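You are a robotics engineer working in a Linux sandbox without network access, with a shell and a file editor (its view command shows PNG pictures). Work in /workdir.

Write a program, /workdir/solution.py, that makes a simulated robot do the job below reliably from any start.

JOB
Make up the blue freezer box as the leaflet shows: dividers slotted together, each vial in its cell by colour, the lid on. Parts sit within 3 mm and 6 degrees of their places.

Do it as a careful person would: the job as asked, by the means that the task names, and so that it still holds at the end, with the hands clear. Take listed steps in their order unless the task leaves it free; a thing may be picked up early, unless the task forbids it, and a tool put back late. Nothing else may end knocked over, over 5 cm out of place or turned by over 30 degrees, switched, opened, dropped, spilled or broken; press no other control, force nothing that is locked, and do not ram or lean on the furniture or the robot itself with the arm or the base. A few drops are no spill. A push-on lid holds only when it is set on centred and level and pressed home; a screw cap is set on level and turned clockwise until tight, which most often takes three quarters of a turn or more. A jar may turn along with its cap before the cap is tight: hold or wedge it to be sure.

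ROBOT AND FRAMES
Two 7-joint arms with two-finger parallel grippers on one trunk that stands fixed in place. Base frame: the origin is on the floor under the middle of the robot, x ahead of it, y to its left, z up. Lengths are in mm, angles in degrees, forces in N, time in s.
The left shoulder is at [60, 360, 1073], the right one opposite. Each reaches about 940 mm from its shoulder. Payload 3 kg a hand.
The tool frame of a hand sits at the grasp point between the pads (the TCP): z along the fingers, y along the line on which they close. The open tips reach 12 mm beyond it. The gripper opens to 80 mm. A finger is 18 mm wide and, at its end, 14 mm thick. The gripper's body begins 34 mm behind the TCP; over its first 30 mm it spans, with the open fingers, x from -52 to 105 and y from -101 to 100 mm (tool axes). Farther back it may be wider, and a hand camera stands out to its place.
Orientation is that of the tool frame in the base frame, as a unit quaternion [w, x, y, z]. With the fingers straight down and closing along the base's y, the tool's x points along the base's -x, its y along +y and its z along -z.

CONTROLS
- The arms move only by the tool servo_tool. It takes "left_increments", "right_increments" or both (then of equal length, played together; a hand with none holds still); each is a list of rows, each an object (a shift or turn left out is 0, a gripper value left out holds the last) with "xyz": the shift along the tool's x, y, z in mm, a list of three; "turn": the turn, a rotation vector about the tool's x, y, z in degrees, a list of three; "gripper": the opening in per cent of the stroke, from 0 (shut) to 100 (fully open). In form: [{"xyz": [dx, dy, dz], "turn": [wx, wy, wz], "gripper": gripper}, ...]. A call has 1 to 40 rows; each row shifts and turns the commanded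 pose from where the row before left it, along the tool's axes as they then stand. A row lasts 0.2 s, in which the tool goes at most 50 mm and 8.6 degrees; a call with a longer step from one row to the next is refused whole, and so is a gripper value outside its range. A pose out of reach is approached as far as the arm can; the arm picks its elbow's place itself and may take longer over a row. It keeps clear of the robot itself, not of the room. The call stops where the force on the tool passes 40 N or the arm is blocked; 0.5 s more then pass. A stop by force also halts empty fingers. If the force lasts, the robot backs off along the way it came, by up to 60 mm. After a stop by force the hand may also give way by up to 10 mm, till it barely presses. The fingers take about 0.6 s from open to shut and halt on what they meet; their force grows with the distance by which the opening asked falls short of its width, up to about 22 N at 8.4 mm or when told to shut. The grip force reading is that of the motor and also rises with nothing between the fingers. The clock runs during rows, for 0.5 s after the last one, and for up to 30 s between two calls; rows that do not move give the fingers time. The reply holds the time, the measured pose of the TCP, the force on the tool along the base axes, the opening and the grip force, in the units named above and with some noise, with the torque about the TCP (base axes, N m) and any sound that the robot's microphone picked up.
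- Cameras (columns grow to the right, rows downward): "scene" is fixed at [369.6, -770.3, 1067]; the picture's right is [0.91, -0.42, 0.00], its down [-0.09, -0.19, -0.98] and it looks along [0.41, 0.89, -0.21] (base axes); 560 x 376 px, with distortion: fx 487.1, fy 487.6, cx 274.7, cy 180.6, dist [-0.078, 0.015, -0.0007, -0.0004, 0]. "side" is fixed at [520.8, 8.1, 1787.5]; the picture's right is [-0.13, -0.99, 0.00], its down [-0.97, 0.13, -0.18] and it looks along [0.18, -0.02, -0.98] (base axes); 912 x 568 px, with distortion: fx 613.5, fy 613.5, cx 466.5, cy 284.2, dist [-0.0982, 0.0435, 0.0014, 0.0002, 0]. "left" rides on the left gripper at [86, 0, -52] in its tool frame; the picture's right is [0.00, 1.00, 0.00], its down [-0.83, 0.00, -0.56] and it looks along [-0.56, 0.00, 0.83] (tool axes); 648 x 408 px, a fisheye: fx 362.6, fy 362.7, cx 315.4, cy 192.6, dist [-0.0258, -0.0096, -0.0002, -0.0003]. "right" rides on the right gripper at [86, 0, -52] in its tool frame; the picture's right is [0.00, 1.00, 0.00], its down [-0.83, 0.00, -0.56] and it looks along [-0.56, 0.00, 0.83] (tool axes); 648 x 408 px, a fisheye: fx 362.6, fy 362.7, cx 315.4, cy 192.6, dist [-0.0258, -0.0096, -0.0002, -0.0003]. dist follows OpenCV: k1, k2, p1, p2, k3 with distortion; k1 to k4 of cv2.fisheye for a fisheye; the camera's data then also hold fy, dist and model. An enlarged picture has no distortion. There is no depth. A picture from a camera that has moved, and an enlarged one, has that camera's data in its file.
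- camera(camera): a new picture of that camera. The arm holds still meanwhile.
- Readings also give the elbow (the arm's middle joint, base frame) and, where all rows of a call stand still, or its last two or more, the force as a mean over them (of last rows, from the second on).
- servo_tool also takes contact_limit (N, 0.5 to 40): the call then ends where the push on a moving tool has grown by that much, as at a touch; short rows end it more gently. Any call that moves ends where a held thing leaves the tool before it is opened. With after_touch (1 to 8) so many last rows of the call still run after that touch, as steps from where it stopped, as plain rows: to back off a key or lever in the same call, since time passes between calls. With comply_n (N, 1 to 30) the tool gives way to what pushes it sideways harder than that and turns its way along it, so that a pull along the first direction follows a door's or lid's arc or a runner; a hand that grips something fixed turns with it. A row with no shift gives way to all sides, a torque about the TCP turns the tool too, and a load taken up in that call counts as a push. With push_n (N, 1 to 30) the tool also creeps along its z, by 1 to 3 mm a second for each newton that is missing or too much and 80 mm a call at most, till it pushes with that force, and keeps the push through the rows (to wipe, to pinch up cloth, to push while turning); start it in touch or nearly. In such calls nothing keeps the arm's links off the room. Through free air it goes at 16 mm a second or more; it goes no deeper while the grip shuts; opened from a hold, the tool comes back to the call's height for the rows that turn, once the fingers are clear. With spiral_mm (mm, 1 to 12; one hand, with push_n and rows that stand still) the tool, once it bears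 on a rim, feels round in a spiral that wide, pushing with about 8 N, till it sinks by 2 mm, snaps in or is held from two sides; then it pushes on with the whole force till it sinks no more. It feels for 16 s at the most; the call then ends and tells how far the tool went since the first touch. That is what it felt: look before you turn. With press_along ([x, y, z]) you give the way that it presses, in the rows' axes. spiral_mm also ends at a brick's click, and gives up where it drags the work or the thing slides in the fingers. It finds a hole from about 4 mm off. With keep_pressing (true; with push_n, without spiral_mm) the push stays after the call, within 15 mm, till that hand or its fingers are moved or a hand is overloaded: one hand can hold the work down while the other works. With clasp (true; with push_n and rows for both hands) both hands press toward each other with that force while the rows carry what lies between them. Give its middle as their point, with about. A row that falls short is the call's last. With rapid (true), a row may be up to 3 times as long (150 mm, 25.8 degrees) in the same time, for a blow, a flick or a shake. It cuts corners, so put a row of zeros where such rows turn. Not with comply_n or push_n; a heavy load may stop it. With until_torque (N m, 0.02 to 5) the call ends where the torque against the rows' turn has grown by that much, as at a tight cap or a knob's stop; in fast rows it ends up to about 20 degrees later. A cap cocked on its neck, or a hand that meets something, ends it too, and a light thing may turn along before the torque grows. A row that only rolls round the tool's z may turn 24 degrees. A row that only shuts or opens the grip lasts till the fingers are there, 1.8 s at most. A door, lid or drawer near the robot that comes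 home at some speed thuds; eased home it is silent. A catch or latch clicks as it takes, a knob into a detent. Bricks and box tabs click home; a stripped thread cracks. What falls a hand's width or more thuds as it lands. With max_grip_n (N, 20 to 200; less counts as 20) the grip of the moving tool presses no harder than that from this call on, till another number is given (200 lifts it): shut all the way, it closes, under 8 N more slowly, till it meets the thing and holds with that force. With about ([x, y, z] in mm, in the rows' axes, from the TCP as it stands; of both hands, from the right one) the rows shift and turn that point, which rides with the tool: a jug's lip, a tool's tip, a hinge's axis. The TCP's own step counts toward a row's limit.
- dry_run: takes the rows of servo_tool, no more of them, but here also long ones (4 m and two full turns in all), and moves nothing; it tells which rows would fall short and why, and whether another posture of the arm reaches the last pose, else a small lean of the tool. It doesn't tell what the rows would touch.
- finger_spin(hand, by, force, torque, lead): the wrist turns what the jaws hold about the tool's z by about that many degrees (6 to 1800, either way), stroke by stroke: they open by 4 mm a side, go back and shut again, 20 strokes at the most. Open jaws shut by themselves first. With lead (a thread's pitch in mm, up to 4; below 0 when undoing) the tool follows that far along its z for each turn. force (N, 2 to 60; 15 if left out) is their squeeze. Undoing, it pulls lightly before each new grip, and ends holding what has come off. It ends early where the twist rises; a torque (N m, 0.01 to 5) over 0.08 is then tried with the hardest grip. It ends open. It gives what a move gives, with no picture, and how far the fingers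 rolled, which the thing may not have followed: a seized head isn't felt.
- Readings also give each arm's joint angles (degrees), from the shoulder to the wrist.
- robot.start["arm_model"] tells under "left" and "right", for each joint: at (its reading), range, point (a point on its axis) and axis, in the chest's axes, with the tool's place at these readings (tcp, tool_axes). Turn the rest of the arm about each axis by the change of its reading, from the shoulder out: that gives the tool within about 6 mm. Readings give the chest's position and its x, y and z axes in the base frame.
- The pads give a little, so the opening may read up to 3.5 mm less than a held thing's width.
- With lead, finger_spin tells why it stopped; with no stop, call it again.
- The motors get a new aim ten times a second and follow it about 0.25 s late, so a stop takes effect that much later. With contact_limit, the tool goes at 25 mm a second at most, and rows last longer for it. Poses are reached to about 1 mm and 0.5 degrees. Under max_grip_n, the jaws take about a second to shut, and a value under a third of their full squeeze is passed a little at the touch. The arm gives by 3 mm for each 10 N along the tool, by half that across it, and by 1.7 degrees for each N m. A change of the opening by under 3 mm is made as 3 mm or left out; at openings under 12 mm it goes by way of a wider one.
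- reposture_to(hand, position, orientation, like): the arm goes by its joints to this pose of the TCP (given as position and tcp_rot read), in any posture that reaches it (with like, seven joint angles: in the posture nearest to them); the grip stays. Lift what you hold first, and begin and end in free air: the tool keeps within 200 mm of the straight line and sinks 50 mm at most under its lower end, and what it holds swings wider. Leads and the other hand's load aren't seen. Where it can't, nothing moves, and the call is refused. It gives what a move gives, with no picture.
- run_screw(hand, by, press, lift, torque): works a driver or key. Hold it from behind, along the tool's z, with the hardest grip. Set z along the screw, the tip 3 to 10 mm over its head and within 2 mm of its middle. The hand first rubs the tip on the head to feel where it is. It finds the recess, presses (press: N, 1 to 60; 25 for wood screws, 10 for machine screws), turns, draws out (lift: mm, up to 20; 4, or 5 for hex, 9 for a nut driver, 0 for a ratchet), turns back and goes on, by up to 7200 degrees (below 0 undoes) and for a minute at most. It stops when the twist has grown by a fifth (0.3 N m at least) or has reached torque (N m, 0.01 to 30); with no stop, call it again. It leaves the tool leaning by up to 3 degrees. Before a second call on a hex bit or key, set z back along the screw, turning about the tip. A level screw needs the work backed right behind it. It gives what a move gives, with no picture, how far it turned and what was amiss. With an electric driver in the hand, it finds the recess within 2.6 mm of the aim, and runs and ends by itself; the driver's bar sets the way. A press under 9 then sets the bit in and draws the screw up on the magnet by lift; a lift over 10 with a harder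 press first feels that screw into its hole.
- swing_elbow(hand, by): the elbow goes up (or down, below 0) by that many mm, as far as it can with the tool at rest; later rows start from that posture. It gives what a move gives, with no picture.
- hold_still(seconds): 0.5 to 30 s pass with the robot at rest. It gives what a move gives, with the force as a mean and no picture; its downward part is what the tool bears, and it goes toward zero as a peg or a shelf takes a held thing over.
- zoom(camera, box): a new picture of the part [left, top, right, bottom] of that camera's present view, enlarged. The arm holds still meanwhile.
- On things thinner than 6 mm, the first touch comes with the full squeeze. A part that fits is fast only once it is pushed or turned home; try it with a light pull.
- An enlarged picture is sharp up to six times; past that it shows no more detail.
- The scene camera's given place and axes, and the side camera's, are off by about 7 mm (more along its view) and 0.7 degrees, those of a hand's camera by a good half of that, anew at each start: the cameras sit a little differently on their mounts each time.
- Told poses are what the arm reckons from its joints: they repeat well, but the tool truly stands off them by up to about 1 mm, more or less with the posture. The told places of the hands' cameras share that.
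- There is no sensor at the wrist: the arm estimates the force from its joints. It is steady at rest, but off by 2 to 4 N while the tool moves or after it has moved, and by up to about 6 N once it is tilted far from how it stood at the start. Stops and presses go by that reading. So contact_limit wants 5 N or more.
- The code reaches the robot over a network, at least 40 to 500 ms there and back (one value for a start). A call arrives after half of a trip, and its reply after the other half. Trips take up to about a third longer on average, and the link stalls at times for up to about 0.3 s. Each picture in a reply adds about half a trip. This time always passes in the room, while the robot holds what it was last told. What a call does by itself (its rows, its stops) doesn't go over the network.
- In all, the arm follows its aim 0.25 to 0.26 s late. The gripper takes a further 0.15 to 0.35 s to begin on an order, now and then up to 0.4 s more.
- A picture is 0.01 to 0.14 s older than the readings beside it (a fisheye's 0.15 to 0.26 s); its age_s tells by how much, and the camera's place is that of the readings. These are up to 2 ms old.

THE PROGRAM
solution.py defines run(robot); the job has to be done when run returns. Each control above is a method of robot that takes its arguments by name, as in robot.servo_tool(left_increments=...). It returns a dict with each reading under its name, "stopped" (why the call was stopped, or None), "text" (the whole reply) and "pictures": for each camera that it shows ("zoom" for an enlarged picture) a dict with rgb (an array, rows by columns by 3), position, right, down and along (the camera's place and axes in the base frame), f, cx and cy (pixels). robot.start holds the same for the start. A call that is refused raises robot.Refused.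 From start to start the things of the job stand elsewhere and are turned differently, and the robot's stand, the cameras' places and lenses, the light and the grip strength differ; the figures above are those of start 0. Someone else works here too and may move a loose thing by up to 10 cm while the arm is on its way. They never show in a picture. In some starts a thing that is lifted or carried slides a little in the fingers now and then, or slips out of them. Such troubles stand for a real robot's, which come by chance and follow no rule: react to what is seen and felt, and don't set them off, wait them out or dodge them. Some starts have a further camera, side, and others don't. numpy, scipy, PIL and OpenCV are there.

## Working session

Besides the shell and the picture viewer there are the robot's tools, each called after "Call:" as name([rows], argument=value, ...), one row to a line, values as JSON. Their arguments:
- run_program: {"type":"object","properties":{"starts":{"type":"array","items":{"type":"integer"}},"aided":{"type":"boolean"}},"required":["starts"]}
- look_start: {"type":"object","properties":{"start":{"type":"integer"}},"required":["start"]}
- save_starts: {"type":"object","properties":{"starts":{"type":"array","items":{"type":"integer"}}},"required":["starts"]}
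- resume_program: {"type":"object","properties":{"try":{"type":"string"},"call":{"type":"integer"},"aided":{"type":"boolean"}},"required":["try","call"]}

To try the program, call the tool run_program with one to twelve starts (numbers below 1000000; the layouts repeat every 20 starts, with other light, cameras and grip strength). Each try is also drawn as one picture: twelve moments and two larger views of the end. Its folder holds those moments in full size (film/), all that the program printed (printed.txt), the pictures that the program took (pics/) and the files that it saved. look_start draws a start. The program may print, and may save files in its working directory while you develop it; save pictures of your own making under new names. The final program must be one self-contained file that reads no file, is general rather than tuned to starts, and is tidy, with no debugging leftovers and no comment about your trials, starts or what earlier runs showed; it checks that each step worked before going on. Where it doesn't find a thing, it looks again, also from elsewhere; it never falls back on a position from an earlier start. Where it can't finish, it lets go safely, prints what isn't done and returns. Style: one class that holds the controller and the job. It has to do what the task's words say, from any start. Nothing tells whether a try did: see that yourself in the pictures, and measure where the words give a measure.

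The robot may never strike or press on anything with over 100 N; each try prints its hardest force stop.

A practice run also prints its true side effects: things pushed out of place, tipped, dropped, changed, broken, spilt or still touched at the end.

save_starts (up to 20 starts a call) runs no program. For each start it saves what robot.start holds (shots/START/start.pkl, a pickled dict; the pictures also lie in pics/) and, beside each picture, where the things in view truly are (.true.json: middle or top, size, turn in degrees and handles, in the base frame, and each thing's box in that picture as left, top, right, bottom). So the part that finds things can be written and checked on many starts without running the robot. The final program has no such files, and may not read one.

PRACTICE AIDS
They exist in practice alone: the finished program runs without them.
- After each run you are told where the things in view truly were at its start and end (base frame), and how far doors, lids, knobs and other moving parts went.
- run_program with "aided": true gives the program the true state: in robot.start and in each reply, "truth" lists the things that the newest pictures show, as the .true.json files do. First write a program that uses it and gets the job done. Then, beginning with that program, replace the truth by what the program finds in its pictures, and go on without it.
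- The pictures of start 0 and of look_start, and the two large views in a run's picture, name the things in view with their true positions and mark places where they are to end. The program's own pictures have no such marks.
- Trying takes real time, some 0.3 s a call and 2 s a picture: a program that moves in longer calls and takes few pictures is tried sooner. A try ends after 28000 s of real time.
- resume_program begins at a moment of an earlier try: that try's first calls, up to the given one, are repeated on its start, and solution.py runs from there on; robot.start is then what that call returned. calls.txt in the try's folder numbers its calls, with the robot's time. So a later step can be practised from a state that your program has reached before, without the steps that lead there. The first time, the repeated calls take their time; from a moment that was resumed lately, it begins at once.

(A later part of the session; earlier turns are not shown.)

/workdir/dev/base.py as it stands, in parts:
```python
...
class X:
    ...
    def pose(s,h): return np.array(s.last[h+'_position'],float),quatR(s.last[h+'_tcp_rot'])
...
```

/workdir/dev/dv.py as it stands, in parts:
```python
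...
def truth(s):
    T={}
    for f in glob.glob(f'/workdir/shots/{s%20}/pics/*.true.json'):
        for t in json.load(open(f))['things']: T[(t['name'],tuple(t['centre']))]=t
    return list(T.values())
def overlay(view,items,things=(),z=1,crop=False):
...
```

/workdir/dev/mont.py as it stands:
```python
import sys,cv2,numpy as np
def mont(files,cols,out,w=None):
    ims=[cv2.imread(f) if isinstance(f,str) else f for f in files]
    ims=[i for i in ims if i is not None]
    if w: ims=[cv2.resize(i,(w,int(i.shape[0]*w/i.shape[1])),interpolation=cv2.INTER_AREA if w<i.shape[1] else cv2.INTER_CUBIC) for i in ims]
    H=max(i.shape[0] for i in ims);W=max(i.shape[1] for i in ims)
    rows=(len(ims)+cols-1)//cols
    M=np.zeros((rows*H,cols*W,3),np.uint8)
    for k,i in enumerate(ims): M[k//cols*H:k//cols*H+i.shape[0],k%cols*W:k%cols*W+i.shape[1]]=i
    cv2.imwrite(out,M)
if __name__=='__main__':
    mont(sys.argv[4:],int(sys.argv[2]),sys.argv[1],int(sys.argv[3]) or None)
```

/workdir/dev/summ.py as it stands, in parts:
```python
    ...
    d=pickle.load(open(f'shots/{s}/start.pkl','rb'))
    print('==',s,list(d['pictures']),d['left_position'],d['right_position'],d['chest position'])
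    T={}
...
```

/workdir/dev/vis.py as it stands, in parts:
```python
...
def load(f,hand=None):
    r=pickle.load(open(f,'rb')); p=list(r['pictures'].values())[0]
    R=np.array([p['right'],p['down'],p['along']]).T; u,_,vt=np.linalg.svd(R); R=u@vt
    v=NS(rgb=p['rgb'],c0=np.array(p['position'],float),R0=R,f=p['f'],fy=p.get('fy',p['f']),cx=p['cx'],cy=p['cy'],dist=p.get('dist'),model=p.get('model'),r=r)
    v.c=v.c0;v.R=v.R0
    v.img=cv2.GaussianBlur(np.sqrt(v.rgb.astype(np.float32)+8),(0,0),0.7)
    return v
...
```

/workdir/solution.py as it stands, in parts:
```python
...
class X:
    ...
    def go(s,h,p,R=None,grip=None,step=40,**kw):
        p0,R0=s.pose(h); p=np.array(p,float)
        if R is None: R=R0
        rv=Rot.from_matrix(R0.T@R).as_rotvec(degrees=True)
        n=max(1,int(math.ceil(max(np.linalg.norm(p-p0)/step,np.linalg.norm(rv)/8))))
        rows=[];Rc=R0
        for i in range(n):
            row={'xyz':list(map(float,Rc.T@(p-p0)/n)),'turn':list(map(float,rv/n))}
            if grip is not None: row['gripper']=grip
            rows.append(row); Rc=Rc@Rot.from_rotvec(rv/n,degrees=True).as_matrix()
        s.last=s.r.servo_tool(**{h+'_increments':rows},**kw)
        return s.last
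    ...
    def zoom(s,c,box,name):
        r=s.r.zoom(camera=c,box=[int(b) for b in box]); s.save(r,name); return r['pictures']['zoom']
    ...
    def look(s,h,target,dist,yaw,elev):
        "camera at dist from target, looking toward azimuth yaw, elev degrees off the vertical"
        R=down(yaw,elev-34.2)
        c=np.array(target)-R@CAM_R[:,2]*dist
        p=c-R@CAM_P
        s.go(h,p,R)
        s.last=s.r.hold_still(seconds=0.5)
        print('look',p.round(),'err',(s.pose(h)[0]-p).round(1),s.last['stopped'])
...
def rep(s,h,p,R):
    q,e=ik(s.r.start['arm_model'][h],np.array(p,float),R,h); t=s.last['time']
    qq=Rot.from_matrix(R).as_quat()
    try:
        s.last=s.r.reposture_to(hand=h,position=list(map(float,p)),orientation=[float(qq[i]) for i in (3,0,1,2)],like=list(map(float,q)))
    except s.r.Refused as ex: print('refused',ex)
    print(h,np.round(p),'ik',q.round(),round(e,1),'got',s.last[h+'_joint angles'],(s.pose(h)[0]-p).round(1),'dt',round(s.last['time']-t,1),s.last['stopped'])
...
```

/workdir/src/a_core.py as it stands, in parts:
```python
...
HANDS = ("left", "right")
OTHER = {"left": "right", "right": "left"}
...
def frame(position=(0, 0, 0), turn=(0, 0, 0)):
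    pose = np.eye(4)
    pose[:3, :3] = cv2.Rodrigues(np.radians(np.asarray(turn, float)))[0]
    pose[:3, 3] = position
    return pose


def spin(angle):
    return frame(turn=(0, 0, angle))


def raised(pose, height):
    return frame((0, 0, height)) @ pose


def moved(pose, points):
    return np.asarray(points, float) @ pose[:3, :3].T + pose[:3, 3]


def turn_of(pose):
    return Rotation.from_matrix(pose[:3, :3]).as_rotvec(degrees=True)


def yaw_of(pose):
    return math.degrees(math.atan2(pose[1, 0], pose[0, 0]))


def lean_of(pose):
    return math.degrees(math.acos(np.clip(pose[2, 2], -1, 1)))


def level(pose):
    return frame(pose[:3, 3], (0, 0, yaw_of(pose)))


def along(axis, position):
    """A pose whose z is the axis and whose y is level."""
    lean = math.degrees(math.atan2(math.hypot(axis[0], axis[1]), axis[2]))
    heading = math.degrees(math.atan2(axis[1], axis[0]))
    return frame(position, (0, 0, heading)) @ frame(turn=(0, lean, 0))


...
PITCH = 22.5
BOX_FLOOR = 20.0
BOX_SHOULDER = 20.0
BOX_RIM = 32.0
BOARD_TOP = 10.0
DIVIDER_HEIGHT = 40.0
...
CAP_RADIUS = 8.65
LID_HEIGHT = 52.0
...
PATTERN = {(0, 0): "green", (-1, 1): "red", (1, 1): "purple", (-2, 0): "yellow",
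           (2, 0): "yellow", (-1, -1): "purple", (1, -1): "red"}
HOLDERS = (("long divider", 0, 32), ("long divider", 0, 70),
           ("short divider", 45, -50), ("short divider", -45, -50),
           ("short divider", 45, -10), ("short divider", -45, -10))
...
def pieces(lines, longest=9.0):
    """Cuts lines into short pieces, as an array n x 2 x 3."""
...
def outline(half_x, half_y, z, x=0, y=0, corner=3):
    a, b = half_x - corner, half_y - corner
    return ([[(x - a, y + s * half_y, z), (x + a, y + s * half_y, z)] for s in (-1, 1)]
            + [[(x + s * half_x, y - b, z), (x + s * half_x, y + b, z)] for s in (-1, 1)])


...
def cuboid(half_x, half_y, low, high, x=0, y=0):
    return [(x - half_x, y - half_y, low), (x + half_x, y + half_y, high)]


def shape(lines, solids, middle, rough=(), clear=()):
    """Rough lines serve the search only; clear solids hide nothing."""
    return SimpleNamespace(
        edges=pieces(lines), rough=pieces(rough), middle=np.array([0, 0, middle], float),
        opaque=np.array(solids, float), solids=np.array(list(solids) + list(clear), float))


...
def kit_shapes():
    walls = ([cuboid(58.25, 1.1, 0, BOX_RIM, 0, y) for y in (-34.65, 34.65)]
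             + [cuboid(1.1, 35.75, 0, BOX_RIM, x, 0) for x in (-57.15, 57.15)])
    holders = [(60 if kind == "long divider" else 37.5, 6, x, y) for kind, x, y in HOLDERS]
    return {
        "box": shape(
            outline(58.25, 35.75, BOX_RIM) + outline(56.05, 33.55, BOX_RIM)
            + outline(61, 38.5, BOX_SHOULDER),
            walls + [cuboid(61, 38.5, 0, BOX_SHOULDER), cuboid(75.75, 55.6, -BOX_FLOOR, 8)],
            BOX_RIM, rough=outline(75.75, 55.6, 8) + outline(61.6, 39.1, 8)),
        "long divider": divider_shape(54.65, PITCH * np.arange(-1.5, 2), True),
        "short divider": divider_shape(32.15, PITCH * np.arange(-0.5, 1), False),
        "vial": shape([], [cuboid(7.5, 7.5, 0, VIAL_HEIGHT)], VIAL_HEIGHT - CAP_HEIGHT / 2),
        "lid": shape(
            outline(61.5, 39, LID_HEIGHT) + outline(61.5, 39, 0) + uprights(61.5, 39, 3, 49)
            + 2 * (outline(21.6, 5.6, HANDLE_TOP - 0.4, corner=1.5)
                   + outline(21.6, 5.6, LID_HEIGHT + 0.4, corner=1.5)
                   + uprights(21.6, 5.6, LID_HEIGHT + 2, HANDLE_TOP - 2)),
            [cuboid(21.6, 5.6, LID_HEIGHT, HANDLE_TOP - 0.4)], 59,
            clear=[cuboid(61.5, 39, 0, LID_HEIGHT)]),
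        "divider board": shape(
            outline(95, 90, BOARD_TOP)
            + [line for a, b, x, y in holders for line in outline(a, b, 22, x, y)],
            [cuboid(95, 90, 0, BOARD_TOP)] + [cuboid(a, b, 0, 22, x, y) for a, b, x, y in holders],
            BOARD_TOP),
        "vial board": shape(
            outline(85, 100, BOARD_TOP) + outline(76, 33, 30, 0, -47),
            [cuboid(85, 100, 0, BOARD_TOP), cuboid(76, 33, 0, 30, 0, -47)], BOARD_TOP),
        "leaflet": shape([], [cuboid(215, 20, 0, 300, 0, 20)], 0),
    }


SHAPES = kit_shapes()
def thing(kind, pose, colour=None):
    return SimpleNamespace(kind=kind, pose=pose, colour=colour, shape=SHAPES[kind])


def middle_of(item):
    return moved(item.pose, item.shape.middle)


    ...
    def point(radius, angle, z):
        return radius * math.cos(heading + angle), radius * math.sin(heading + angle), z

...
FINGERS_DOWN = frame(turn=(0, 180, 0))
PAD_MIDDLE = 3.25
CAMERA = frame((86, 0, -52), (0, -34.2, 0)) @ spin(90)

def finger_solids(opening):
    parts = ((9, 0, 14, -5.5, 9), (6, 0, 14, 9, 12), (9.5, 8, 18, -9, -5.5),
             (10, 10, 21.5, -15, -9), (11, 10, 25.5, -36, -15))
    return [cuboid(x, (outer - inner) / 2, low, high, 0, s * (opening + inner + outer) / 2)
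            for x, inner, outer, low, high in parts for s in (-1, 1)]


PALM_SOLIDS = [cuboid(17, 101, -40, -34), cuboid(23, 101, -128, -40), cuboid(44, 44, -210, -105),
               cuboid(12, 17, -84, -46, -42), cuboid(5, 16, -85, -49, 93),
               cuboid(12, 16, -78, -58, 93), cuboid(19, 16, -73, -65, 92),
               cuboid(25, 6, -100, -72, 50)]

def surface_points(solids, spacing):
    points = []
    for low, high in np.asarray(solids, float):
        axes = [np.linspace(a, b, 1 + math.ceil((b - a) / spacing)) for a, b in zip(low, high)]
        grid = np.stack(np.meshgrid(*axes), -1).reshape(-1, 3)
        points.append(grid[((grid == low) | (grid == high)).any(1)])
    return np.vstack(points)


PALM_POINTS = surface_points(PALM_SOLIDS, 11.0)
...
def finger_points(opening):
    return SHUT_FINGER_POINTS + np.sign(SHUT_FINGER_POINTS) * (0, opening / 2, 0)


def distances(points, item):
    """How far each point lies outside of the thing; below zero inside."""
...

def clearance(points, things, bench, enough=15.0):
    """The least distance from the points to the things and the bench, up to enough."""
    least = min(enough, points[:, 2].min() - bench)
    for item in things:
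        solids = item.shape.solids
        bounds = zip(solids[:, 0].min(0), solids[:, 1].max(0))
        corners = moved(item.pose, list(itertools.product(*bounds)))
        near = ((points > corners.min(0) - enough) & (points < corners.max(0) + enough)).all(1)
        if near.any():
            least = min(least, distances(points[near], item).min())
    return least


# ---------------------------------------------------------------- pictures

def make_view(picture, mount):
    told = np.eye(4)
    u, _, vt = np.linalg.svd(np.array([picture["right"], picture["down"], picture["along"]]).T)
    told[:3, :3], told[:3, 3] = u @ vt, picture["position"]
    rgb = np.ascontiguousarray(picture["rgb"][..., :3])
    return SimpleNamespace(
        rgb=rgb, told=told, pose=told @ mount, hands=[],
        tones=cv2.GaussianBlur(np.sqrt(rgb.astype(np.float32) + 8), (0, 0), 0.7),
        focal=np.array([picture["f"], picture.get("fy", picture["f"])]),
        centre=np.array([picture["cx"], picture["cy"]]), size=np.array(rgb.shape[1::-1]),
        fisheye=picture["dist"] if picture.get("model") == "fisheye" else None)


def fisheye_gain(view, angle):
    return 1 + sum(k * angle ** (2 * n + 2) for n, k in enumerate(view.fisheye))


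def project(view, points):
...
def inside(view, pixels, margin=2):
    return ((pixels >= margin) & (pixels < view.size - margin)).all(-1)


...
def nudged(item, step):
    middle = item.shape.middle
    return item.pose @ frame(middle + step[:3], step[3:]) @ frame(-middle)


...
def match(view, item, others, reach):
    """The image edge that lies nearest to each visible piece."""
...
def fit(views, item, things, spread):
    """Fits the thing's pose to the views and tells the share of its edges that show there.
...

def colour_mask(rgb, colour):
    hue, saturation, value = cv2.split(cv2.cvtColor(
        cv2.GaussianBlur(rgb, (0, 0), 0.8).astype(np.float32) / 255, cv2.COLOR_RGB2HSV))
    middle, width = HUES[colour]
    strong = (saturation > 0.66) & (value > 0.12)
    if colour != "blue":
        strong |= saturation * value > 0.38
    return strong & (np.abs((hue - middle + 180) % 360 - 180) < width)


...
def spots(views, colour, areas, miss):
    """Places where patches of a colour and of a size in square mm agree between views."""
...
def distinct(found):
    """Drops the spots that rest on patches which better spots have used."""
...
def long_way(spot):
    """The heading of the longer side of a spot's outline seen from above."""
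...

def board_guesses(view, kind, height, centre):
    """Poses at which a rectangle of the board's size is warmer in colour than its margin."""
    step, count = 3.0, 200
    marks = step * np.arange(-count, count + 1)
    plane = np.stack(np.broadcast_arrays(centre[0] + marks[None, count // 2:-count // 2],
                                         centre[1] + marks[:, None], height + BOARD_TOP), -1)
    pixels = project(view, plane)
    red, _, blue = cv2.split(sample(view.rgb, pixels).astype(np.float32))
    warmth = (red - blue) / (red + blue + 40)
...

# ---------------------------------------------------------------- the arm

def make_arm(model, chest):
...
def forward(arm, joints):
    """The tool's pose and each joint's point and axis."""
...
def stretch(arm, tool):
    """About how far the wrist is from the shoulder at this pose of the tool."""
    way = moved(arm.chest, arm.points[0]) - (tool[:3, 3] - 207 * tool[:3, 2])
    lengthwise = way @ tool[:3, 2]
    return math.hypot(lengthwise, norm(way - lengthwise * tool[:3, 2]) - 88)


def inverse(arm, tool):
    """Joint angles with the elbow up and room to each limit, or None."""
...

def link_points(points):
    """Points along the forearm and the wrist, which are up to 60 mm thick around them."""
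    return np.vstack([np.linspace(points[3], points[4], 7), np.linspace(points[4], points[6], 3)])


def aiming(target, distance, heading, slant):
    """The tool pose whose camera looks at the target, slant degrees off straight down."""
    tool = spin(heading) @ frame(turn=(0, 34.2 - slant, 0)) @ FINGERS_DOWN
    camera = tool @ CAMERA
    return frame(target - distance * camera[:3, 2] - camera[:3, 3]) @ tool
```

```bash
cd /workdir; python3 - <<'E'
p='src/a_core.py'; s=open(p).read()
s=s.replace("BOX_SHOULDER = 20.0","BOX_SHOULDER = 18.0")
s=s.replace("""            + outline(61, 38.5, BOX_SHOULDER),
            walls + [cuboid(61, 38.5, 0, BOX_SHOULDER), cuboid(75.75, 55.6, -BOX_FLOOR, 8)],
            BOX_RIM, rough=outline(75.75, 55.6, 8) + outline(61.6, 39.1, 8)),""","""            + outline(55.25, 32.75, BOX_RIM - 0.8) + outline(61.5, 39, BOX_SHOULDER - 0.2),
            walls + [cuboid(61.5, 39, 0, BOX_SHOULDER - 0.2), cuboid(75.75, 55.6, -BOX_FLOOR, 8)],
            BOX_RIM, rough=outline(75.75, 55.6, 8) + outline(61.6, 39.1, 8)),""")
open(p,'w').write(s)
E
cd dev; cat > t6.py <<'E'
from dv import *
M=frame([-0.95,-2.67,0.47],[-0.12,0.53,-0.86])
def V(f,m=M):
    r=pickle.load(open('../runs/'+f+'.pkl','rb')); return make_view(list(r['pictures'].values())[0],m)
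T=[t for t in pickle.load(open('../runs/006_start16/ld1.pkl','rb'))['truth']]+truth(16)+pickle.load(open('../runs/004_start16/db0.pkl','rb'))['truth']
seen=set(); things=[]
for t in T:
    k=(t['name'],tuple(t['centre']))
    if k in seen: continue
    seen.add(k); n=t['name']; c=np.array(t['centre'],float)
    kind={'box lid':'lid','freezer box':'box'}.get(n,'vial' if n.endswith(' vial') else n)
    if kind not in SHAPES: print('skip',n); continue
    c[2]=t['foot_top_z'][0]+(2 if kind=='box' else 0)
    things.append(thing(kind,frame(c,(0,0,t['yaw'])),n.split()[0]))
rng=np.random.default_rng(2); ims=[]
def test(files,kind,near,spread,err):
    vs=[V(f) for f in files]
    it=min([t for t in things if t.kind==kind],key=lambda t:norm(t.pose[:2,3]-near)); P=it.pose.copy()
    for k in range(5):
        it.pose=P; it.pose=nudged(it,rng.uniform(-1,1,6)*np.array(spread)*err)
        t=time.time(); q=fit(vs,it,things,spread); d=inv(P)@it.pose
        print(files[0][-4:],kind,round(q,2),moved(d,it.shape.middle)-it.shape.middle,turn_of(d),round(time.time()-t,2))
    for v in vs: ims.append(overlay(v,[it],things,z=2,crop=True))
    it.pose=P
test(['006_start16/ld1','006_start16/ld2'],'long divider',(651,305),(6,6,6,4,8,4),.8)
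test(['004_start16/db0','004_start16/db1'],'divider board',(580,290),(25,25,1,.3,.3,6),.8)
test(['004_start16/db0','004_start16/db1'],'short divider',(540,250),(4,4,1,2,1,2),.8)
test(['006_start16/vb0','006_start16/vb1'],'vial board',(580,290),(25,25,1,.3,.3,6),.8)
test(['006_start16/vb0','006_start16/vb1'],'vial',(572,-131),(6,6,6,10,10,.01),.8)
test(['006_start16/v0'],'vial',(534,-87),(6,6,1,2,2,.01),.8)
test(['006_start16/lid1','006_start16/lid2'],'lid',(534,-87),(6,6,6,5,5,6),.8)
mont(ims,5,'/tmp/m.png',360)
E
python3 t6.py
```

```text
Traceback (most recent call last):
  File "/workdir/dev/t6.py", line 5, in <module>
    T=[t for t in pickle.load(open('../runs/006_start16/ld1.pkl','rb'))['truth']]+truth(16)+pickle.load(open('../runs/004_start16/db0.pkl','rb'))['truth']
                                                                                            ~~~~~~~~~~~~~~~~~~~~~~~~~~~~~~~~~~~~~~~~~~~~~~~~~~~~~^^^^^^^^^
KeyError: 'truth'
```

View /tmp/m.png

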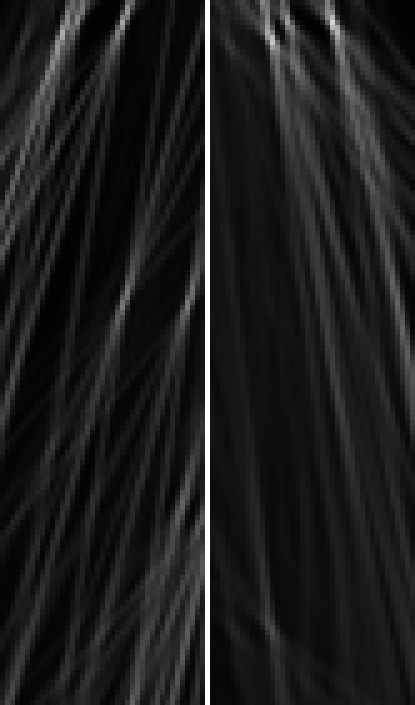

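```bash
cd /workdir/dev; sed -i "s/+pickle.load(open('..\/runs\/004_start16\/db0.pkl','rb'))\['truth'\]/+truth(16)/" t6.py; python3 t6.py
```

```text
/ld1 long divider 0.78 [-0.75 -0.12  0.55] [-1.16  0.28  0.11] 0.08
/ld1 long divider 0.78 [-0.74 -0.12  0.45] [-0.75  0.3   0.09] 0.07
/ld1 long divider 0.78 [-0.73 -0.11  0.46] [-0.76  0.37  0.1 ] 0.07
/ld1 long divider 0.78 [-0.73 -0.11  0.49] [-0.86  0.37  0.1 ] 0.07
/ld1 long divider 0.75 [-0.39 -0.05  0.5 ] [-0.56  0.16  0.09] 0.07
/db0 divider board 0.7 [-1.18 -1.19  0.07] [ 0.19 -0.    0.31] 0.27
/db0 divider board 0.7 [-1.18 -1.18  0.11] [0.1  0.03 0.3 ] 0.23
/db0 divider board 0.7 [-1.17 -1.19  0.02] [ 0.04 -0.06  0.31] 0.23
/db0 divider board 0.7 [-1.17 -1.18  0.08] [0.11 0.03 0.3 ] 0.23
/db0 divider board 0.7 [-1.18 -1.19  0.05] [ 0.16 -0.05  0.31] 0.25
/db0 short divider 0.72 [ 0.97 -1.05  0.1 ] [-0.49 -0.76  0.29] 0.04
/db0 short divider 0.78 [ 0.37 -0.81 -0.07] [ 1.   -0.01  0.37] 0.04
/db0 short divider 0.77 [ 1.43 -1.    0.03] [0.05 0.77 0.02] 0.04
/db0 short divider 0.8 [ 2.33 -1.17 -0.78] [-0.45  0.67  0.23] 0.04
/db0 short divider 0.79 [-0.16 -0.83 -0.75] [ 1.37 -0.58  0.05] 0.04
/vb0 vial board 0.63 [-1.35  1.11 -0.43] [-0.19  0.04  0.91] 0.13
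/vb0 vial board 0.63 [-1.36  1.11 -0.44] [-0.17  0.06  0.91] 0.12
/vb0 vial board 0.59 [-1.42  1.12 -0.1 ] [-0.   -0.    0.94] 0.13
/vb0 vial board 0.63 [-1.35  1.11 -0.45] [-0.17  0.06  0.91] 0.12
/vb0 vial board 0.63 [-1.43  1.1  -0.29] [-0.14  0.2   0.91] 0.12
/vb0 vial 0.69 [-1.92  0.83 -0.35] [ 0.05 -0.59  0.01] 0.05
/vb0 vial 0.72 [-1.23  0.7  -0.08] [ 0.15  1.34 -0.02] 0.05
/vb0 vial 0.66 [-1.78  0.89 -0.28] [ 0.97 -1.   -0.07] 0.06
/vb0 vial 0.69 [-1.88  0.85 -0.38] [-0.05 -0.42  0.03] 0.06
/vb0 vial 0.69 [-1.92  0.82 -0.33] [ 0.12 -0.68 -0.02] 0.06
6/v0 vial 0.75 [ 2.67 -0.98  0.74] [ 0.15  0.83 -0.01] 0.04
6/v0 vial 0.74 [ 2.49 -1.01  0.63] [ 0.18  0.77 -0.  ] 0.05
6/v0 vial 0.73 [ 2.23 -1.06  0.47] [0.23 0.66 0.01] 0.05
6/v0 vial 0.71 [ 1.99 -1.09  0.32] [0.19 0.54 0.  ] 0.05
6/v0 vial 0.74 [ 2.45 -1.02  0.6 ] [0.18 0.72 0.01] 0.05
lid1 lid 0.55 [-1.18 -0.27  0.69] [-0.25  0.29  0.62] 0.2
lid1 lid 0.55 [-1.17 -0.28  0.71] [-0.23  0.32  0.62] 0.19
lid1 lid 0.55 [-1.18 -0.28  0.69] [-0.22  0.3   0.61] 0.17
lid1 lid 0.55 [-1.18 -0.28  0.71] [-0.24  0.3   0.61] 0.2
lid1 lid 0.55 [-1.17 -0.29  0.63] [-0.23  0.29  0.61] 0.17
```

View /tmp/m.png

```text
read_image /tmp/m.png failed: ret.returncode=1, ret.stderr=b'convert: the picture is 1800x7218 pixels; each side may be at most 4096\n'
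```

```bash
cd /workdir; python3 - <<'E'
p='src/a_core.py'; s=open(p).read()

# leaflet model and faces
s=s.replace('''def shape(lines, solids, middle, rough=(), clear=()):
    """Rough lines serve the search only; clear solids hide nothing."""
    return SimpleNamespace(
        edges=pieces(lines), rough=pieces(rough), middle=np.array([0, 0, middle], float),
        opaque=np.array(solids, float), solids=np.array(list(solids) + list(clear), float))
''','''def shape(lines, solids, middle, rough=(), clear=(), longest=9.0):
    """Rough lines serve the search only; clear solids hide nothing."""
    every = np.array(list(solids) + list(clear), float)
    return SimpleNamespace(
        edges=pieces(lines, longest), rough=pieces(rough), middle=np.array([0, 0, middle], float),
        opaque=np.array(solids, float), solids=every,
        corners=np.array(list(itertools.product(*zip(every[:, 0].min(0), every[:, 1].max(0))))))
''')
s=s.replace('''            BOARD_TOP),
        "vial board": shape(
            outline(85, 100, BOARD_TOP) + outline(76, 33, 30, 0, -47),
            [cuboid(85, 100, 0, BOARD_TOP), cuboid(76, 33, 0, 30, 0, -47)], BOARD_TOP),
        "leaflet": shape([], [cuboid(215, 20, 0, 300, 0, 20)], 0),
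''','''            BOARD_TOP, longest=15),
        "vial board": shape(
            outline(85, 100, BOARD_TOP) + outline(76, 33, 30, 0, -47),
            [cuboid(85, 100, 0, BOARD_TOP), cuboid(76, 33, 0, 30, 0, -47)], BOARD_TOP, longest=15),
        "leaflet": shape(outline(210, 148.5, 0), [cuboid(210, 148.5, -10, 0)], 0, longest=25),
''')
a=s.index('def clearance('); b=s.index('# ---------------------------------------------------------------- pictures')
s=s[:a]+'''def clearance(points, things, bench, radii=0.0, enough=15.0):
    """The least distance from balls at the points to the things and the bench, up to enough."""
    radii = np.broadcast_to(radii, len(points))
    least, reach = min(enough, (points[:, 2] - radii).min() - bench), enough + radii.max()
    for item in things:
        corners = moved(item.pose, item.shape.corners)
        near = ((points > corners.min(0) - reach) & (points < corners.max(0) + reach)).all(1)
        if near.any():
            least = min(least, (distances(points[near], item) - radii[near]).min())
    return least


def grasps_of(kind):
    """Ways to hold a part: the tool's pose in the part's frame, the width held and a cost."""
    out = []
    for tilt in range(-90, 91, 15):
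        tool = frame(turn=(0, tilt, 0)) @ FINGERS_DOWN
        tips = -moved(tool, PAD_CORNERS)[:, 2].min()
        if kind == "vial":
            holds = [(raised(tool, SHAPES[kind].middle[2]) @ frame((0, 0, -depth)),
                      2 * CAP_RADIUS, cost) for depth, cost in ((4.5, 0), (8, 0.5))]
        elif abs(tilt) > 60:
            holds = []
        elif kind == "lid":
            holds = [(spin(turn) @ raised(tool, LID_HEIGHT + 1.5 + tips), width, cost)
                     for turn, width, cost in ((0, 12, 0), (90, 44, 1))]
        else:
            tabs = range(-2, 3) if kind == "long divider" else range(-1, 2)
            holds = [(frame((PITCH * tab, 0, DIVIDER_HEIGHT - 12 + tips)) @ tool, 2, 1.5 * abs(tab))
                     for tab in tabs]
        out += [SimpleNamespace(pose=pose, width=width, cost=cost + abs(tilt) / 15)
                for pose, width, cost in holds
                if distances(moved(pose, PALM_POINTS), thing(kind, np.eye(4))).min() > 4]
    return sorted(out, key=lambda grasp: grasp.cost)


GRASPS = {kind: grasps_of(kind) for kind in ("long divider", "short divider", "vial", "lid")}


'''+s[b:]
s=s.replace('''PAD_MIDDLE = 3.25
''','''PAD_CORNERS = [(-9, 0, 9), (-6, 0, 12), (6, 0, 12), (9, 0, 9)]
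''')
s=s.replace('''def make_view(picture, mount):
    told = np.eye(4)''','''def make_view(picture):
    told = np.eye(4)''').replace("pose=told @ mount, hands=[]","pose=told, hands=[]")
a=s.index('def board_guesses('); b=s.index('# ---------------------------------------------------------------- the arm')
s=s[:a]+'''def warmth(rgb):
    return (rgb[..., 0] - rgb[..., 2]) / (rgb[..., 0] + rgb[..., 2] + 40) / 0.08


def brightness(rgb):
    return np.log(rgb.min(-1) + 10) / 0.3


def face_guesses(views, half, feature, start, reach, count):
    """Poses of a rectangle that has more of the feature than its margin all round.

    They lie within the reach of the start, as shifts in x and y and a turn about the vertical.
    """
    rim = pieces(outline(*half, 0), max(half) / 3).mean(1)
    outward = np.sign(rim) * (np.abs(rim) > np.r_[half, 1] - 1e-6)
    bands = np.stack([rim + outward * side * min(half) * share
                      for side in (-1, 1) for share in (0.05, 0.16)]) @ start[:3, :3].T
    maps = [feature(cv2.GaussianBlur(view.rgb.astype(np.float32), (0, 0), 1.2)) for view in views]

    def score(trials):
        flat = (bands[..., 0] + 1j * bands[..., 1]) * np.exp(
            1j * np.radians(trials[:, 2]))[:, None, None] + (trials @ (1, 1j, 0))[:, None, None]
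        points = np.stack(np.broadcast_arrays(flat.real, flat.imag, bands[..., 2]), -1)
        total = 0
        for view, values in zip(views, maps):
            pixels = project(view, points + start[:3, 3])
            column, row = np.moveaxis(np.rint(pixels).clip(0, view.size - 1).astype(int), -1, 0)
            value = values[row, column]
            total += ((value[:, :2] - value[:, 2:]).clip(-1, 1).mean(1)
                      * inside(view, pixels).all(1)).mean(1)
        return total

    random = np.random.default_rng(0)
    trials, step = random.uniform(-1, 1, (16000, 3)) * reach, np.array([0.1, 0.1, 6]) * (*half, 1)
    for keep in (200, 100, 100):
        scores = np.concatenate([score(part) for part in np.array_split(trials, 8)])
        trials = best = trials[np.argsort(-scores)[:keep]]
        trials = np.vstack([best] + [best + random.normal(0, step, best.shape) for _ in range(12)])
        step = step / 2
    guesses = []
    for trial in best:
        if all(norm((trial - other) / (0.3 * min(half), 0.3 * min(half), 20)) > 1
               for other in guesses):
            guesses.append(trial)
    return [frame(start[:3, 3] + (x, y, 0), (0, 0, turn)) @ frame(turn=turn_of(start))
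            for x, y, turn in guesses[:count]]


'''+s[b:]
a=s.index('def link_points('); b=s.index('def aiming(')
s=s[:a]+'''def arm_balls(arm, joints):
    """The centres and radii of balls that wrap the arm and the hand."""
    tool, points, _ = forward(arm, joints)
    links = np.vstack([np.linspace(points[0], points[3], 4), np.linspace(points[3], points[4], 7),
                       np.linspace(points[4], points[6], 3)])
    return (np.vstack([links, moved(tool, HAND_BALLS[:, :3])]),
            np.r_[np.full(len(links), LINK_RADIUS), HAND_BALLS[:, 3]])


def gap_between(one, other):
    return (norm(one[0][:, None] - other[0], axis=-1) - one[1][:, None] - other[1]).min()


'''+s[b:]
s=s.replace('''

def surface_points(''','''HAND_BALLS = np.array([(0, y, z, 36) for y in (-75, -25, 25, 75) for z in (-60, -103)]
                      + [(0, y, -12, 24) for y in (-42, -14, 14, 42)]
                      + [(85, 0, -68, 30), (-35, 0, -65, 30), (45, 0, -88, 22), (0, 0, -150, 50)])
LINK_RADIUS = 62.0


def surface_points(''')
open(p,'w').write(s)
E
cat > src/b_job.py <<'E'


# ---------------------------------------------------------------- the job

SEATS = (
    [SimpleNamespace(kind="long divider", colour=None, pose=frame((0, y, 0)))
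     for y in (PITCH / 2, -PITCH / 2)]
    + [SimpleNamespace(kind="short divider", colour=None, pose=frame((x, 0, 0), (0, 0, 90)))
       for x in PITCH * np.array([0.5, -0.5, 1.5, -1.5])]
    + [SimpleNamespace(kind="vial", colour=PATTERN[x, y], pose=frame((PITCH * x, PITCH * y, 0)))
       for x, y in sorted(PATTERN, key=lambda cell: -cell[1])]
    + [SimpleNamespace(kind="lid", colour=None, pose=frame((0, 0, BOX_SHOULDER)))])

# For each kind of part: the turn after which it looks the same, the heights over its seat at
# which it is lined up, how far it may be let down the last bit, and how well it must show.
HANDLING = {
    "long divider": SimpleNamespace(twin=180, hovers=(54, 37), drop=15, shows=0.45),
    "short divider": SimpleNamespace(twin=180, hovers=(62, 45), drop=15, shows=0.45),
    "vial": SimpleNamespace(twin=15, hovers=(82, 46), drop=6, shows=0.4),
    "lid": SimpleNamespace(twin=180, hovers=(64, 18), drop=0, shows=0.35),
}
TRAVEL_HEIGHT = 200.0
FULL_STRETCH = 714.0
STROKE = 80.0


class FreezerBoxJob:
    def __init__(self, robot):
        self.robot = robot
        self.readings = robot.start
        chest = np.eye(4)
        chest[:3, :3] = np.array(robot.start["chest axes"]).T
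        chest[:3, 3] = robot.start["chest position"]
        self.arms = {hand: make_arm(robot.start["arm_model"][hand], chest) for hand in HANDS}
        self.lenses = {hand: make_view(robot.start["pictures"][hand]) for hand in HANDS}
        self.mounts = {hand: np.eye(4) for hand in HANDS}
        self.loads = {hand: None for hand in HANDS}
        self.at_rest = True
        self.bench = min(self.tool(hand)[2, 3] for hand in HANDS) - 300
        self.box = None
        self.things = []
        self.seated = []

    # ------------------------------------------------------------ readings

    def tool(self, hand):
        w, x, y, z = self.readings[f"{hand}_tcp_rot"]
        return frame(self.readings[f"{hand}_position"],
                     Rotation.from_quat([x, y, z, w]).as_rotvec(degrees=True))

    def joints(self, hand):
        return np.array(self.readings[f"{hand}_joint angles"], float)

    def opening(self, hand):
        return float(self.readings[f"{hand}_grip_width"])

    def shoulder(self, hand):
        return moved(self.arms[hand].chest, self.arms[hand].points[0])

    def heading_to(self, hand, point):
        way = point - self.shoulder(hand)
        return math.degrees(math.atan2(way[1], way[0]))

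    def nearer_hand(self, point):
        return min(HANDS, key=lambda hand: norm(point - self.shoulder(hand)))

    def obstacles(self, *apart):
        """The things that stand about, without what the hands carry."""
        apart += tuple(load.part for load in self.loads.values() if load)
        return [item for item in self.things if all(item is not other for other in apart)]

    # ------------------------------------------------------------ motion

    def command(self, control, **arguments):
        """Makes one call that gives readings, and tells why it stopped, if it did."""
        self.readings = getattr(self.robot, control)(**arguments)
        self.at_rest = control == "hold_still"
        for hand, load in self.loads.items():
            if load:
                load.part.pose = self.tool(hand) @ inv(load.grasp)
        return self.readings["stopped"]

    def servo(self, hand, goal, step=25.0, **limits):
        """Moves the tool straight to the goal, in rows of that many mm."""
        way = inv(self.tool(hand)) @ goal
        shift, turn = way[:3, 3], turn_of(way)
        count = min(38, 1 + int(max(norm(shift) / step, norm(turn) / 6)))
        rows = [{"xyz": (shift @ frame(turn=turn * row / count)[:3, :3] / count).tolist(),
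                 "turn": (turn / count).tolist()} for row in range(count)]
        return self.command("servo_tool", **{f"{hand}_increments": rows}, **limits)

    def move(self, hand, goal, step=25.0, within=None):
        """Moves the tool straight to the goal through free air."""
        for _ in range(3):
            stopped = self.servo(hand, goal, step)
            if stopped:
                raise RuntimeError(f"the {hand} hand was stopped: {stopped}")
            miss = norm(self.tool(hand)[:3, 3] - goal[:3, 3])
            if miss < (within or 3):
                break
        if miss > 3:
            raise RuntimeError(f"the {hand} hand fell {miss:.0f} mm short")

    def set_fingers(self, hand, opening):
        row = {"gripper": float(np.clip(100 * opening / STROKE, 0, 100))}
        self.command("servo_tool", **{f"{hand}_increments": [row, {}]})

    def overhead(self, pose):
        return raised(pose, max(0.0, self.bench + TRAVEL_HEIGHT - pose[2, 3]))

    def rise(self, hand):
        if self.tool(hand)[2, 3] < self.bench + TRAVEL_HEIGHT - 25:
            self.move(hand, self.overhead(self.tool(hand)), step=35)

    def rest_pose(self, hand):
        x, y, _ = self.shoulder(hand)
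        return frame((x + 370, 1.15 * y, self.bench + 330)) @ FINGERS_DOWN

    def balls(self, hand, joints):
        centres, radii = arm_balls(self.arms[hand], joints)
        load = self.loads[hand]
        if load:
            part = forward(self.arms[hand], joints)[0] @ inv(load.grasp)
            centres = np.vstack([centres, moved(part, load.part.shape.corners)])
            radii = np.r_[radii, np.full(8, 5.0)]
        return centres, radii

    def room_on_way(self, hand, postures):
        """The least room to the things and to the other arm while the joints turn evenly."""
        other = self.balls(OTHER[hand], self.joints(OTHER[hand]))
        to_things, to_arm = np.inf, np.inf
        for start, end in zip([self.joints(hand)] + postures, postures):
            for joints in np.linspace(start, end, 3 + int(np.abs(end - start).max() / 10))[1:]:
                balls = self.balls(hand, joints)
                to_arm = min(to_arm, gap_between(balls, other))
                to_things = min(to_things, clearance(balls[0], self.obstacles(), self.bench,
                                                     balls[1], enough=30))
        return to_things, to_arm

    def swing(self, hand, goal):
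        """Takes the hand by its joints to a pose in free air, round what is in the way."""
        arm, here = self.arms[hand], self.tool(hand)
        best = None
        for route in ([goal], [raised(here, 70), raised(goal, 70), goal],
                      [self.rest_pose(hand), goal]):
            postures = [inverse(arm, pose) for pose in route]
            if all(joints is not None for joints in postures):
                to_things, to_arm = self.room_on_way(hand, postures)
                if best is None or to_things > best[0]:
                    best = to_things, to_arm, list(zip(route, postures))
                if to_things >= 20:
                    break
        if best is None or best[0] < 5:
            raise RuntimeError(f"the {hand} hand has no free way")
        if best[1] < 30:
            self.park(OTHER[hand], make_way=False)
        for pose, joints in best[2]:
            self.reposture(hand, pose, joints)

    def reposture(self, hand, pose, joints):
        x, y, z, w = Rotation.from_matrix(pose[:3, :3]).as_quat().tolist()
        stopped = self.command("reposture_to", hand=hand, position=pose[:3, 3].tolist(),
                               orientation=[w, x, y, z], like=joints.tolist())
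        if stopped:
            raise RuntimeError(f"the {hand} hand was stopped: {stopped}")

    def travel(self, hand, goal):
        """Goes up, over and down to the goal."""
        self.rise(hand)
        self.swing(hand, self.overhead(goal))
        if goal[2, 3] < self.bench + TRAVEL_HEIGHT - 1:
            below = self.balls(hand, inverse(self.arms[hand], goal))
            if gap_between(below, self.balls(OTHER[hand], self.joints(OTHER[hand]))) < 15:
                self.park(OTHER[hand], make_way=False)
            self.move(hand, goal)

    def park(self, hand, make_way=True):
        rest = self.rest_pose(hand)
        if norm(self.tool(hand) - rest) < 5:
            return
        if make_way:
            self.travel(hand, rest)
        else:
            self.rise(hand)
            self.reposture(hand, rest, inverse(self.arms[hand], rest))

    # ------------------------------------------------------------ looking

    def look(self, hand, centre=None, radius=None):
        """A picture from the hand's camera: all of it, or enlarged round a point."""
        if not self.at_rest:
            self.command("hold_still", seconds=0.5)
        camera = self.tool(hand) @ CAMERA
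        if centre is None:
            picture = self.robot.camera(camera=hand)["pictures"][hand]
        else:
            lens = self.lenses[hand]
            lens.pose = camera @ self.mounts[hand]
            half = max(40.0, lens.focal[0] * math.atan(radius / norm(centre - camera[:3, 3])))
            half = np.minimum(half, lens.size / 2 - 1)
            middle = project(lens, centre).clip(half, lens.size - 1 - half)
            window = np.r_[middle - half, middle + half].astype(int).tolist()
            picture = self.robot.zoom(camera=hand, box=window)["pictures"]["zoom"]
        view = make_view(picture)
        view.camera = camera
        remount(view, self.mounts[hand])
        view.hands = [(self.tool(side), np.array(finger_solids(self.opening(side)) + PALM_SOLIDS))
                      for side in HANDS]
        return view

    def free_posture(self, hand, tool):
        """Joint angles for a pose in free air, or None."""
        if stretch(self.arms[hand], tool) > FULL_STRETCH - 8:
            return None
        joints = inverse(self.arms[hand], tool)
        if joints is not None:
            centres, radii = arm_balls(self.arms[hand], joints)
            if clearance(centres, self.obstacles(), self.bench, radii, enough=30) >= 25:
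                return joints
        return None

    def vantages(self, hand, target, distance, slants, turn, count):
        """Poses from which the hand sees the target from sides as different as may be."""
        ahead = self.heading_to(hand, target)
        options = [tool for tool in (aiming(target, distance, ahead + side, slant)
                                     for side in np.linspace(-turn, turn, 9) for slant in slants)
                   if tool[2, 3] > self.bench + TRAVEL_HEIGHT - 30
                   and self.free_posture(hand, tool) is not None]
        chosen = options[:1]
        while len(chosen) < min(count, len(options)):
            chosen.append(max(options, key=lambda tool: min(
                norm(turn_of(inv(tool) @ other)) for other in chosen)))
        return sorted(chosen, key=lambda tool: inverse(self.arms[hand], tool)[6])

    def look_round(self, target, distance, count, radius=None):
        hand = self.nearer_hand(target)
        self.set_fingers(hand, STROKE)
        views = []
        for tool in self.vantages(hand, target, distance, (15, 28, 40), 60, count):
            self.swing(hand, tool)
            views.append(self.look(hand, target if radius else None, radius))
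        return views

    def overview(self, shift):
        """A wide picture of the bench from each hand, shifted ahead and to the left."""
        target = (self.shoulder("left") + self.shoulder("right")) / 2 + (640, 0, 0)
        target = np.r_[target[:2] + shift, self.bench]
        poses = {hand: aiming(target + (0, 60 * side, 0), 540, -14 * side, 38)
                 for hand, side in zip(HANDS, (1, -1))}
        for hand in HANDS:
            self.travel(hand, poses[hand])
            if self.opening(hand) < STROKE - 5:
                self.set_fingers(hand, STROKE)
        return [self.look(hand) for hand in HANDS]

    # ------------------------------------------------------------ finding things

    def best_fit(self, views, kind, guesses, spread, colour=None):
        """The best fit from these guesses, and how well it shows."""
        others = [item for item in self.things if item.kind != kind or kind in HANDLING]
        items = [thing(kind, pose, colour) for pose in guesses]
        return max(((item, fit(views, item, others, spread)) for item in items),
                   key=lambda pair: pair[1], default=(None, 0.0))

    def find_box(self, views):
        guesses = [frame(spot.point - (0, 0, 20), (0, 0, long_way(spot) % 180 - 180))
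                   for spot in distinct(spots(views, "blue", (5000, 18000), 16))
                   if abs(spot.point[2] - self.bench) < 200]
        return self.best_fit(views, "box", guesses, (20, 20, 20, 0.5, 0.5, 12))

    def calibrate(self, hand):
        """Finds how the camera truly sits on the hand, from pictures of the box."""
        records, box = [], self.box.pose
        for tool in self.vantages(hand, middle_of(self.box), 270, (8, 30, 52), 100, 6):
            self.swing(hand, tool)
            view = self.look(hand, moved(box, self.box.shape.middle), 88)
            seen = thing("box", box)
            spread = (6, 6, 6, 1, 1, 2) if records else (16, 16, 14, 1.5, 1.5, 6)
            if fit([view], seen, [], spread) > 0.45:
                records.append(match(view, seen, [], 2))
                box, self.mounts[hand] = solve_mount(records, box)
        if len(records) < 3:
            raise RuntimeError(f"the {hand} camera does not show the box well")
        self.box.pose = box

    def find_leaflet(self, views):
        lying = frame(self.box.pose[:3, 3] + (225, 0, 132 - BOX_FLOOR), (0, 0, -90))
        guesses = face_guesses(views, (210, 148.5), brightness, lying @ frame(turn=(63, 0, 0)),
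                               (130, 300, 50), 2)
        return self.best_fit(views, "leaflet", guesses, (15, 8, 15, 4, 4, 2))

    def find_board(self, views, kind):
        start = frame((*self.box.pose[:2, 3], self.bench + BOARD_TOP), (0, 0, -90))
        half = SHAPES[kind].solids[0, 1, :2]
        guesses = []
        for side in (-1, 1):
            guesses += face_guesses(views, half, warmth, frame((-20, 270 * side, 0)) @ start,
                                    (160, 180, 45), 1)
        guesses = [raised(pose, -BOARD_TOP) @ spin(turn) for pose in guesses
                   for turn in range(0, 360, 90)]
        return self.best_fit(views, kind, guesses, (12, 12, 1, 0.2, 0.2, 6))

    def survey(self):
        """Finds the box, the leaflet and the boards, and calibrates the cameras."""
        for shift in ((0, 30), (100, 30), (0, 180), (0, -150), (-100, 30)):
            views = self.overview(shift)
            box, shows = self.find_box(views)
            if shows > 0.3:
                break
        else:
            raise RuntimeError("the box is nowhere to be seen")
        self.box, self.bench = box, box.pose[2, 3] - BOX_FLOOR
        self.things = [box, self.find_leaflet(views)[0]]
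        for hand, view in zip(HANDS, views):
            self.calibrate(hand)
            remount(view, self.mounts[hand])
        self.bench = box.pose[2, 3] - BOX_FLOOR
        fit(views, self.things[1], self.things, (10, 8, 10, 3, 3, 2))
        for kind in ("divider board", "vial board"):
            self.things.append(self.find_board(views, kind)[0])

    def of_kind(self, kind, colour=None):
        return [item for item in self.things if item.kind == kind and colour in (None, item.colour)]

    def find_dividers(self):
        board, = self.of_kind("divider board")
        views = self.look_round(raised(board.pose, 30)[:3, 3], 310, 3, 135)
        dividers = [thing(kind, None) for kind, _, _ in HOLDERS]
        for spread in ((8, 8, 1, 0.2, 0.2, 4), (1, 1, 1, 0.2, 0.2, 1)):
            for divider, (_, x, y) in zip(dividers, HOLDERS):
                divider.pose = board.pose @ frame((x, y, BOARD_TOP))
            fit(views, board, self.things + dividers, spread)
        self.things += [divider for divider in dividers
                        if fit(views, divider, self.things + dividers, (2, 1.5, 0.5, 3, 0.5, 1))
                        > HANDLING[divider.kind].shows]

    def is_printed(self, point):
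        return any(distances(point[None], item)[0] < 14 for item in self.of_kind("leaflet"))

    def find_vials(self, views):
        found = []
        for colour in sorted(set(PATTERN.values())):
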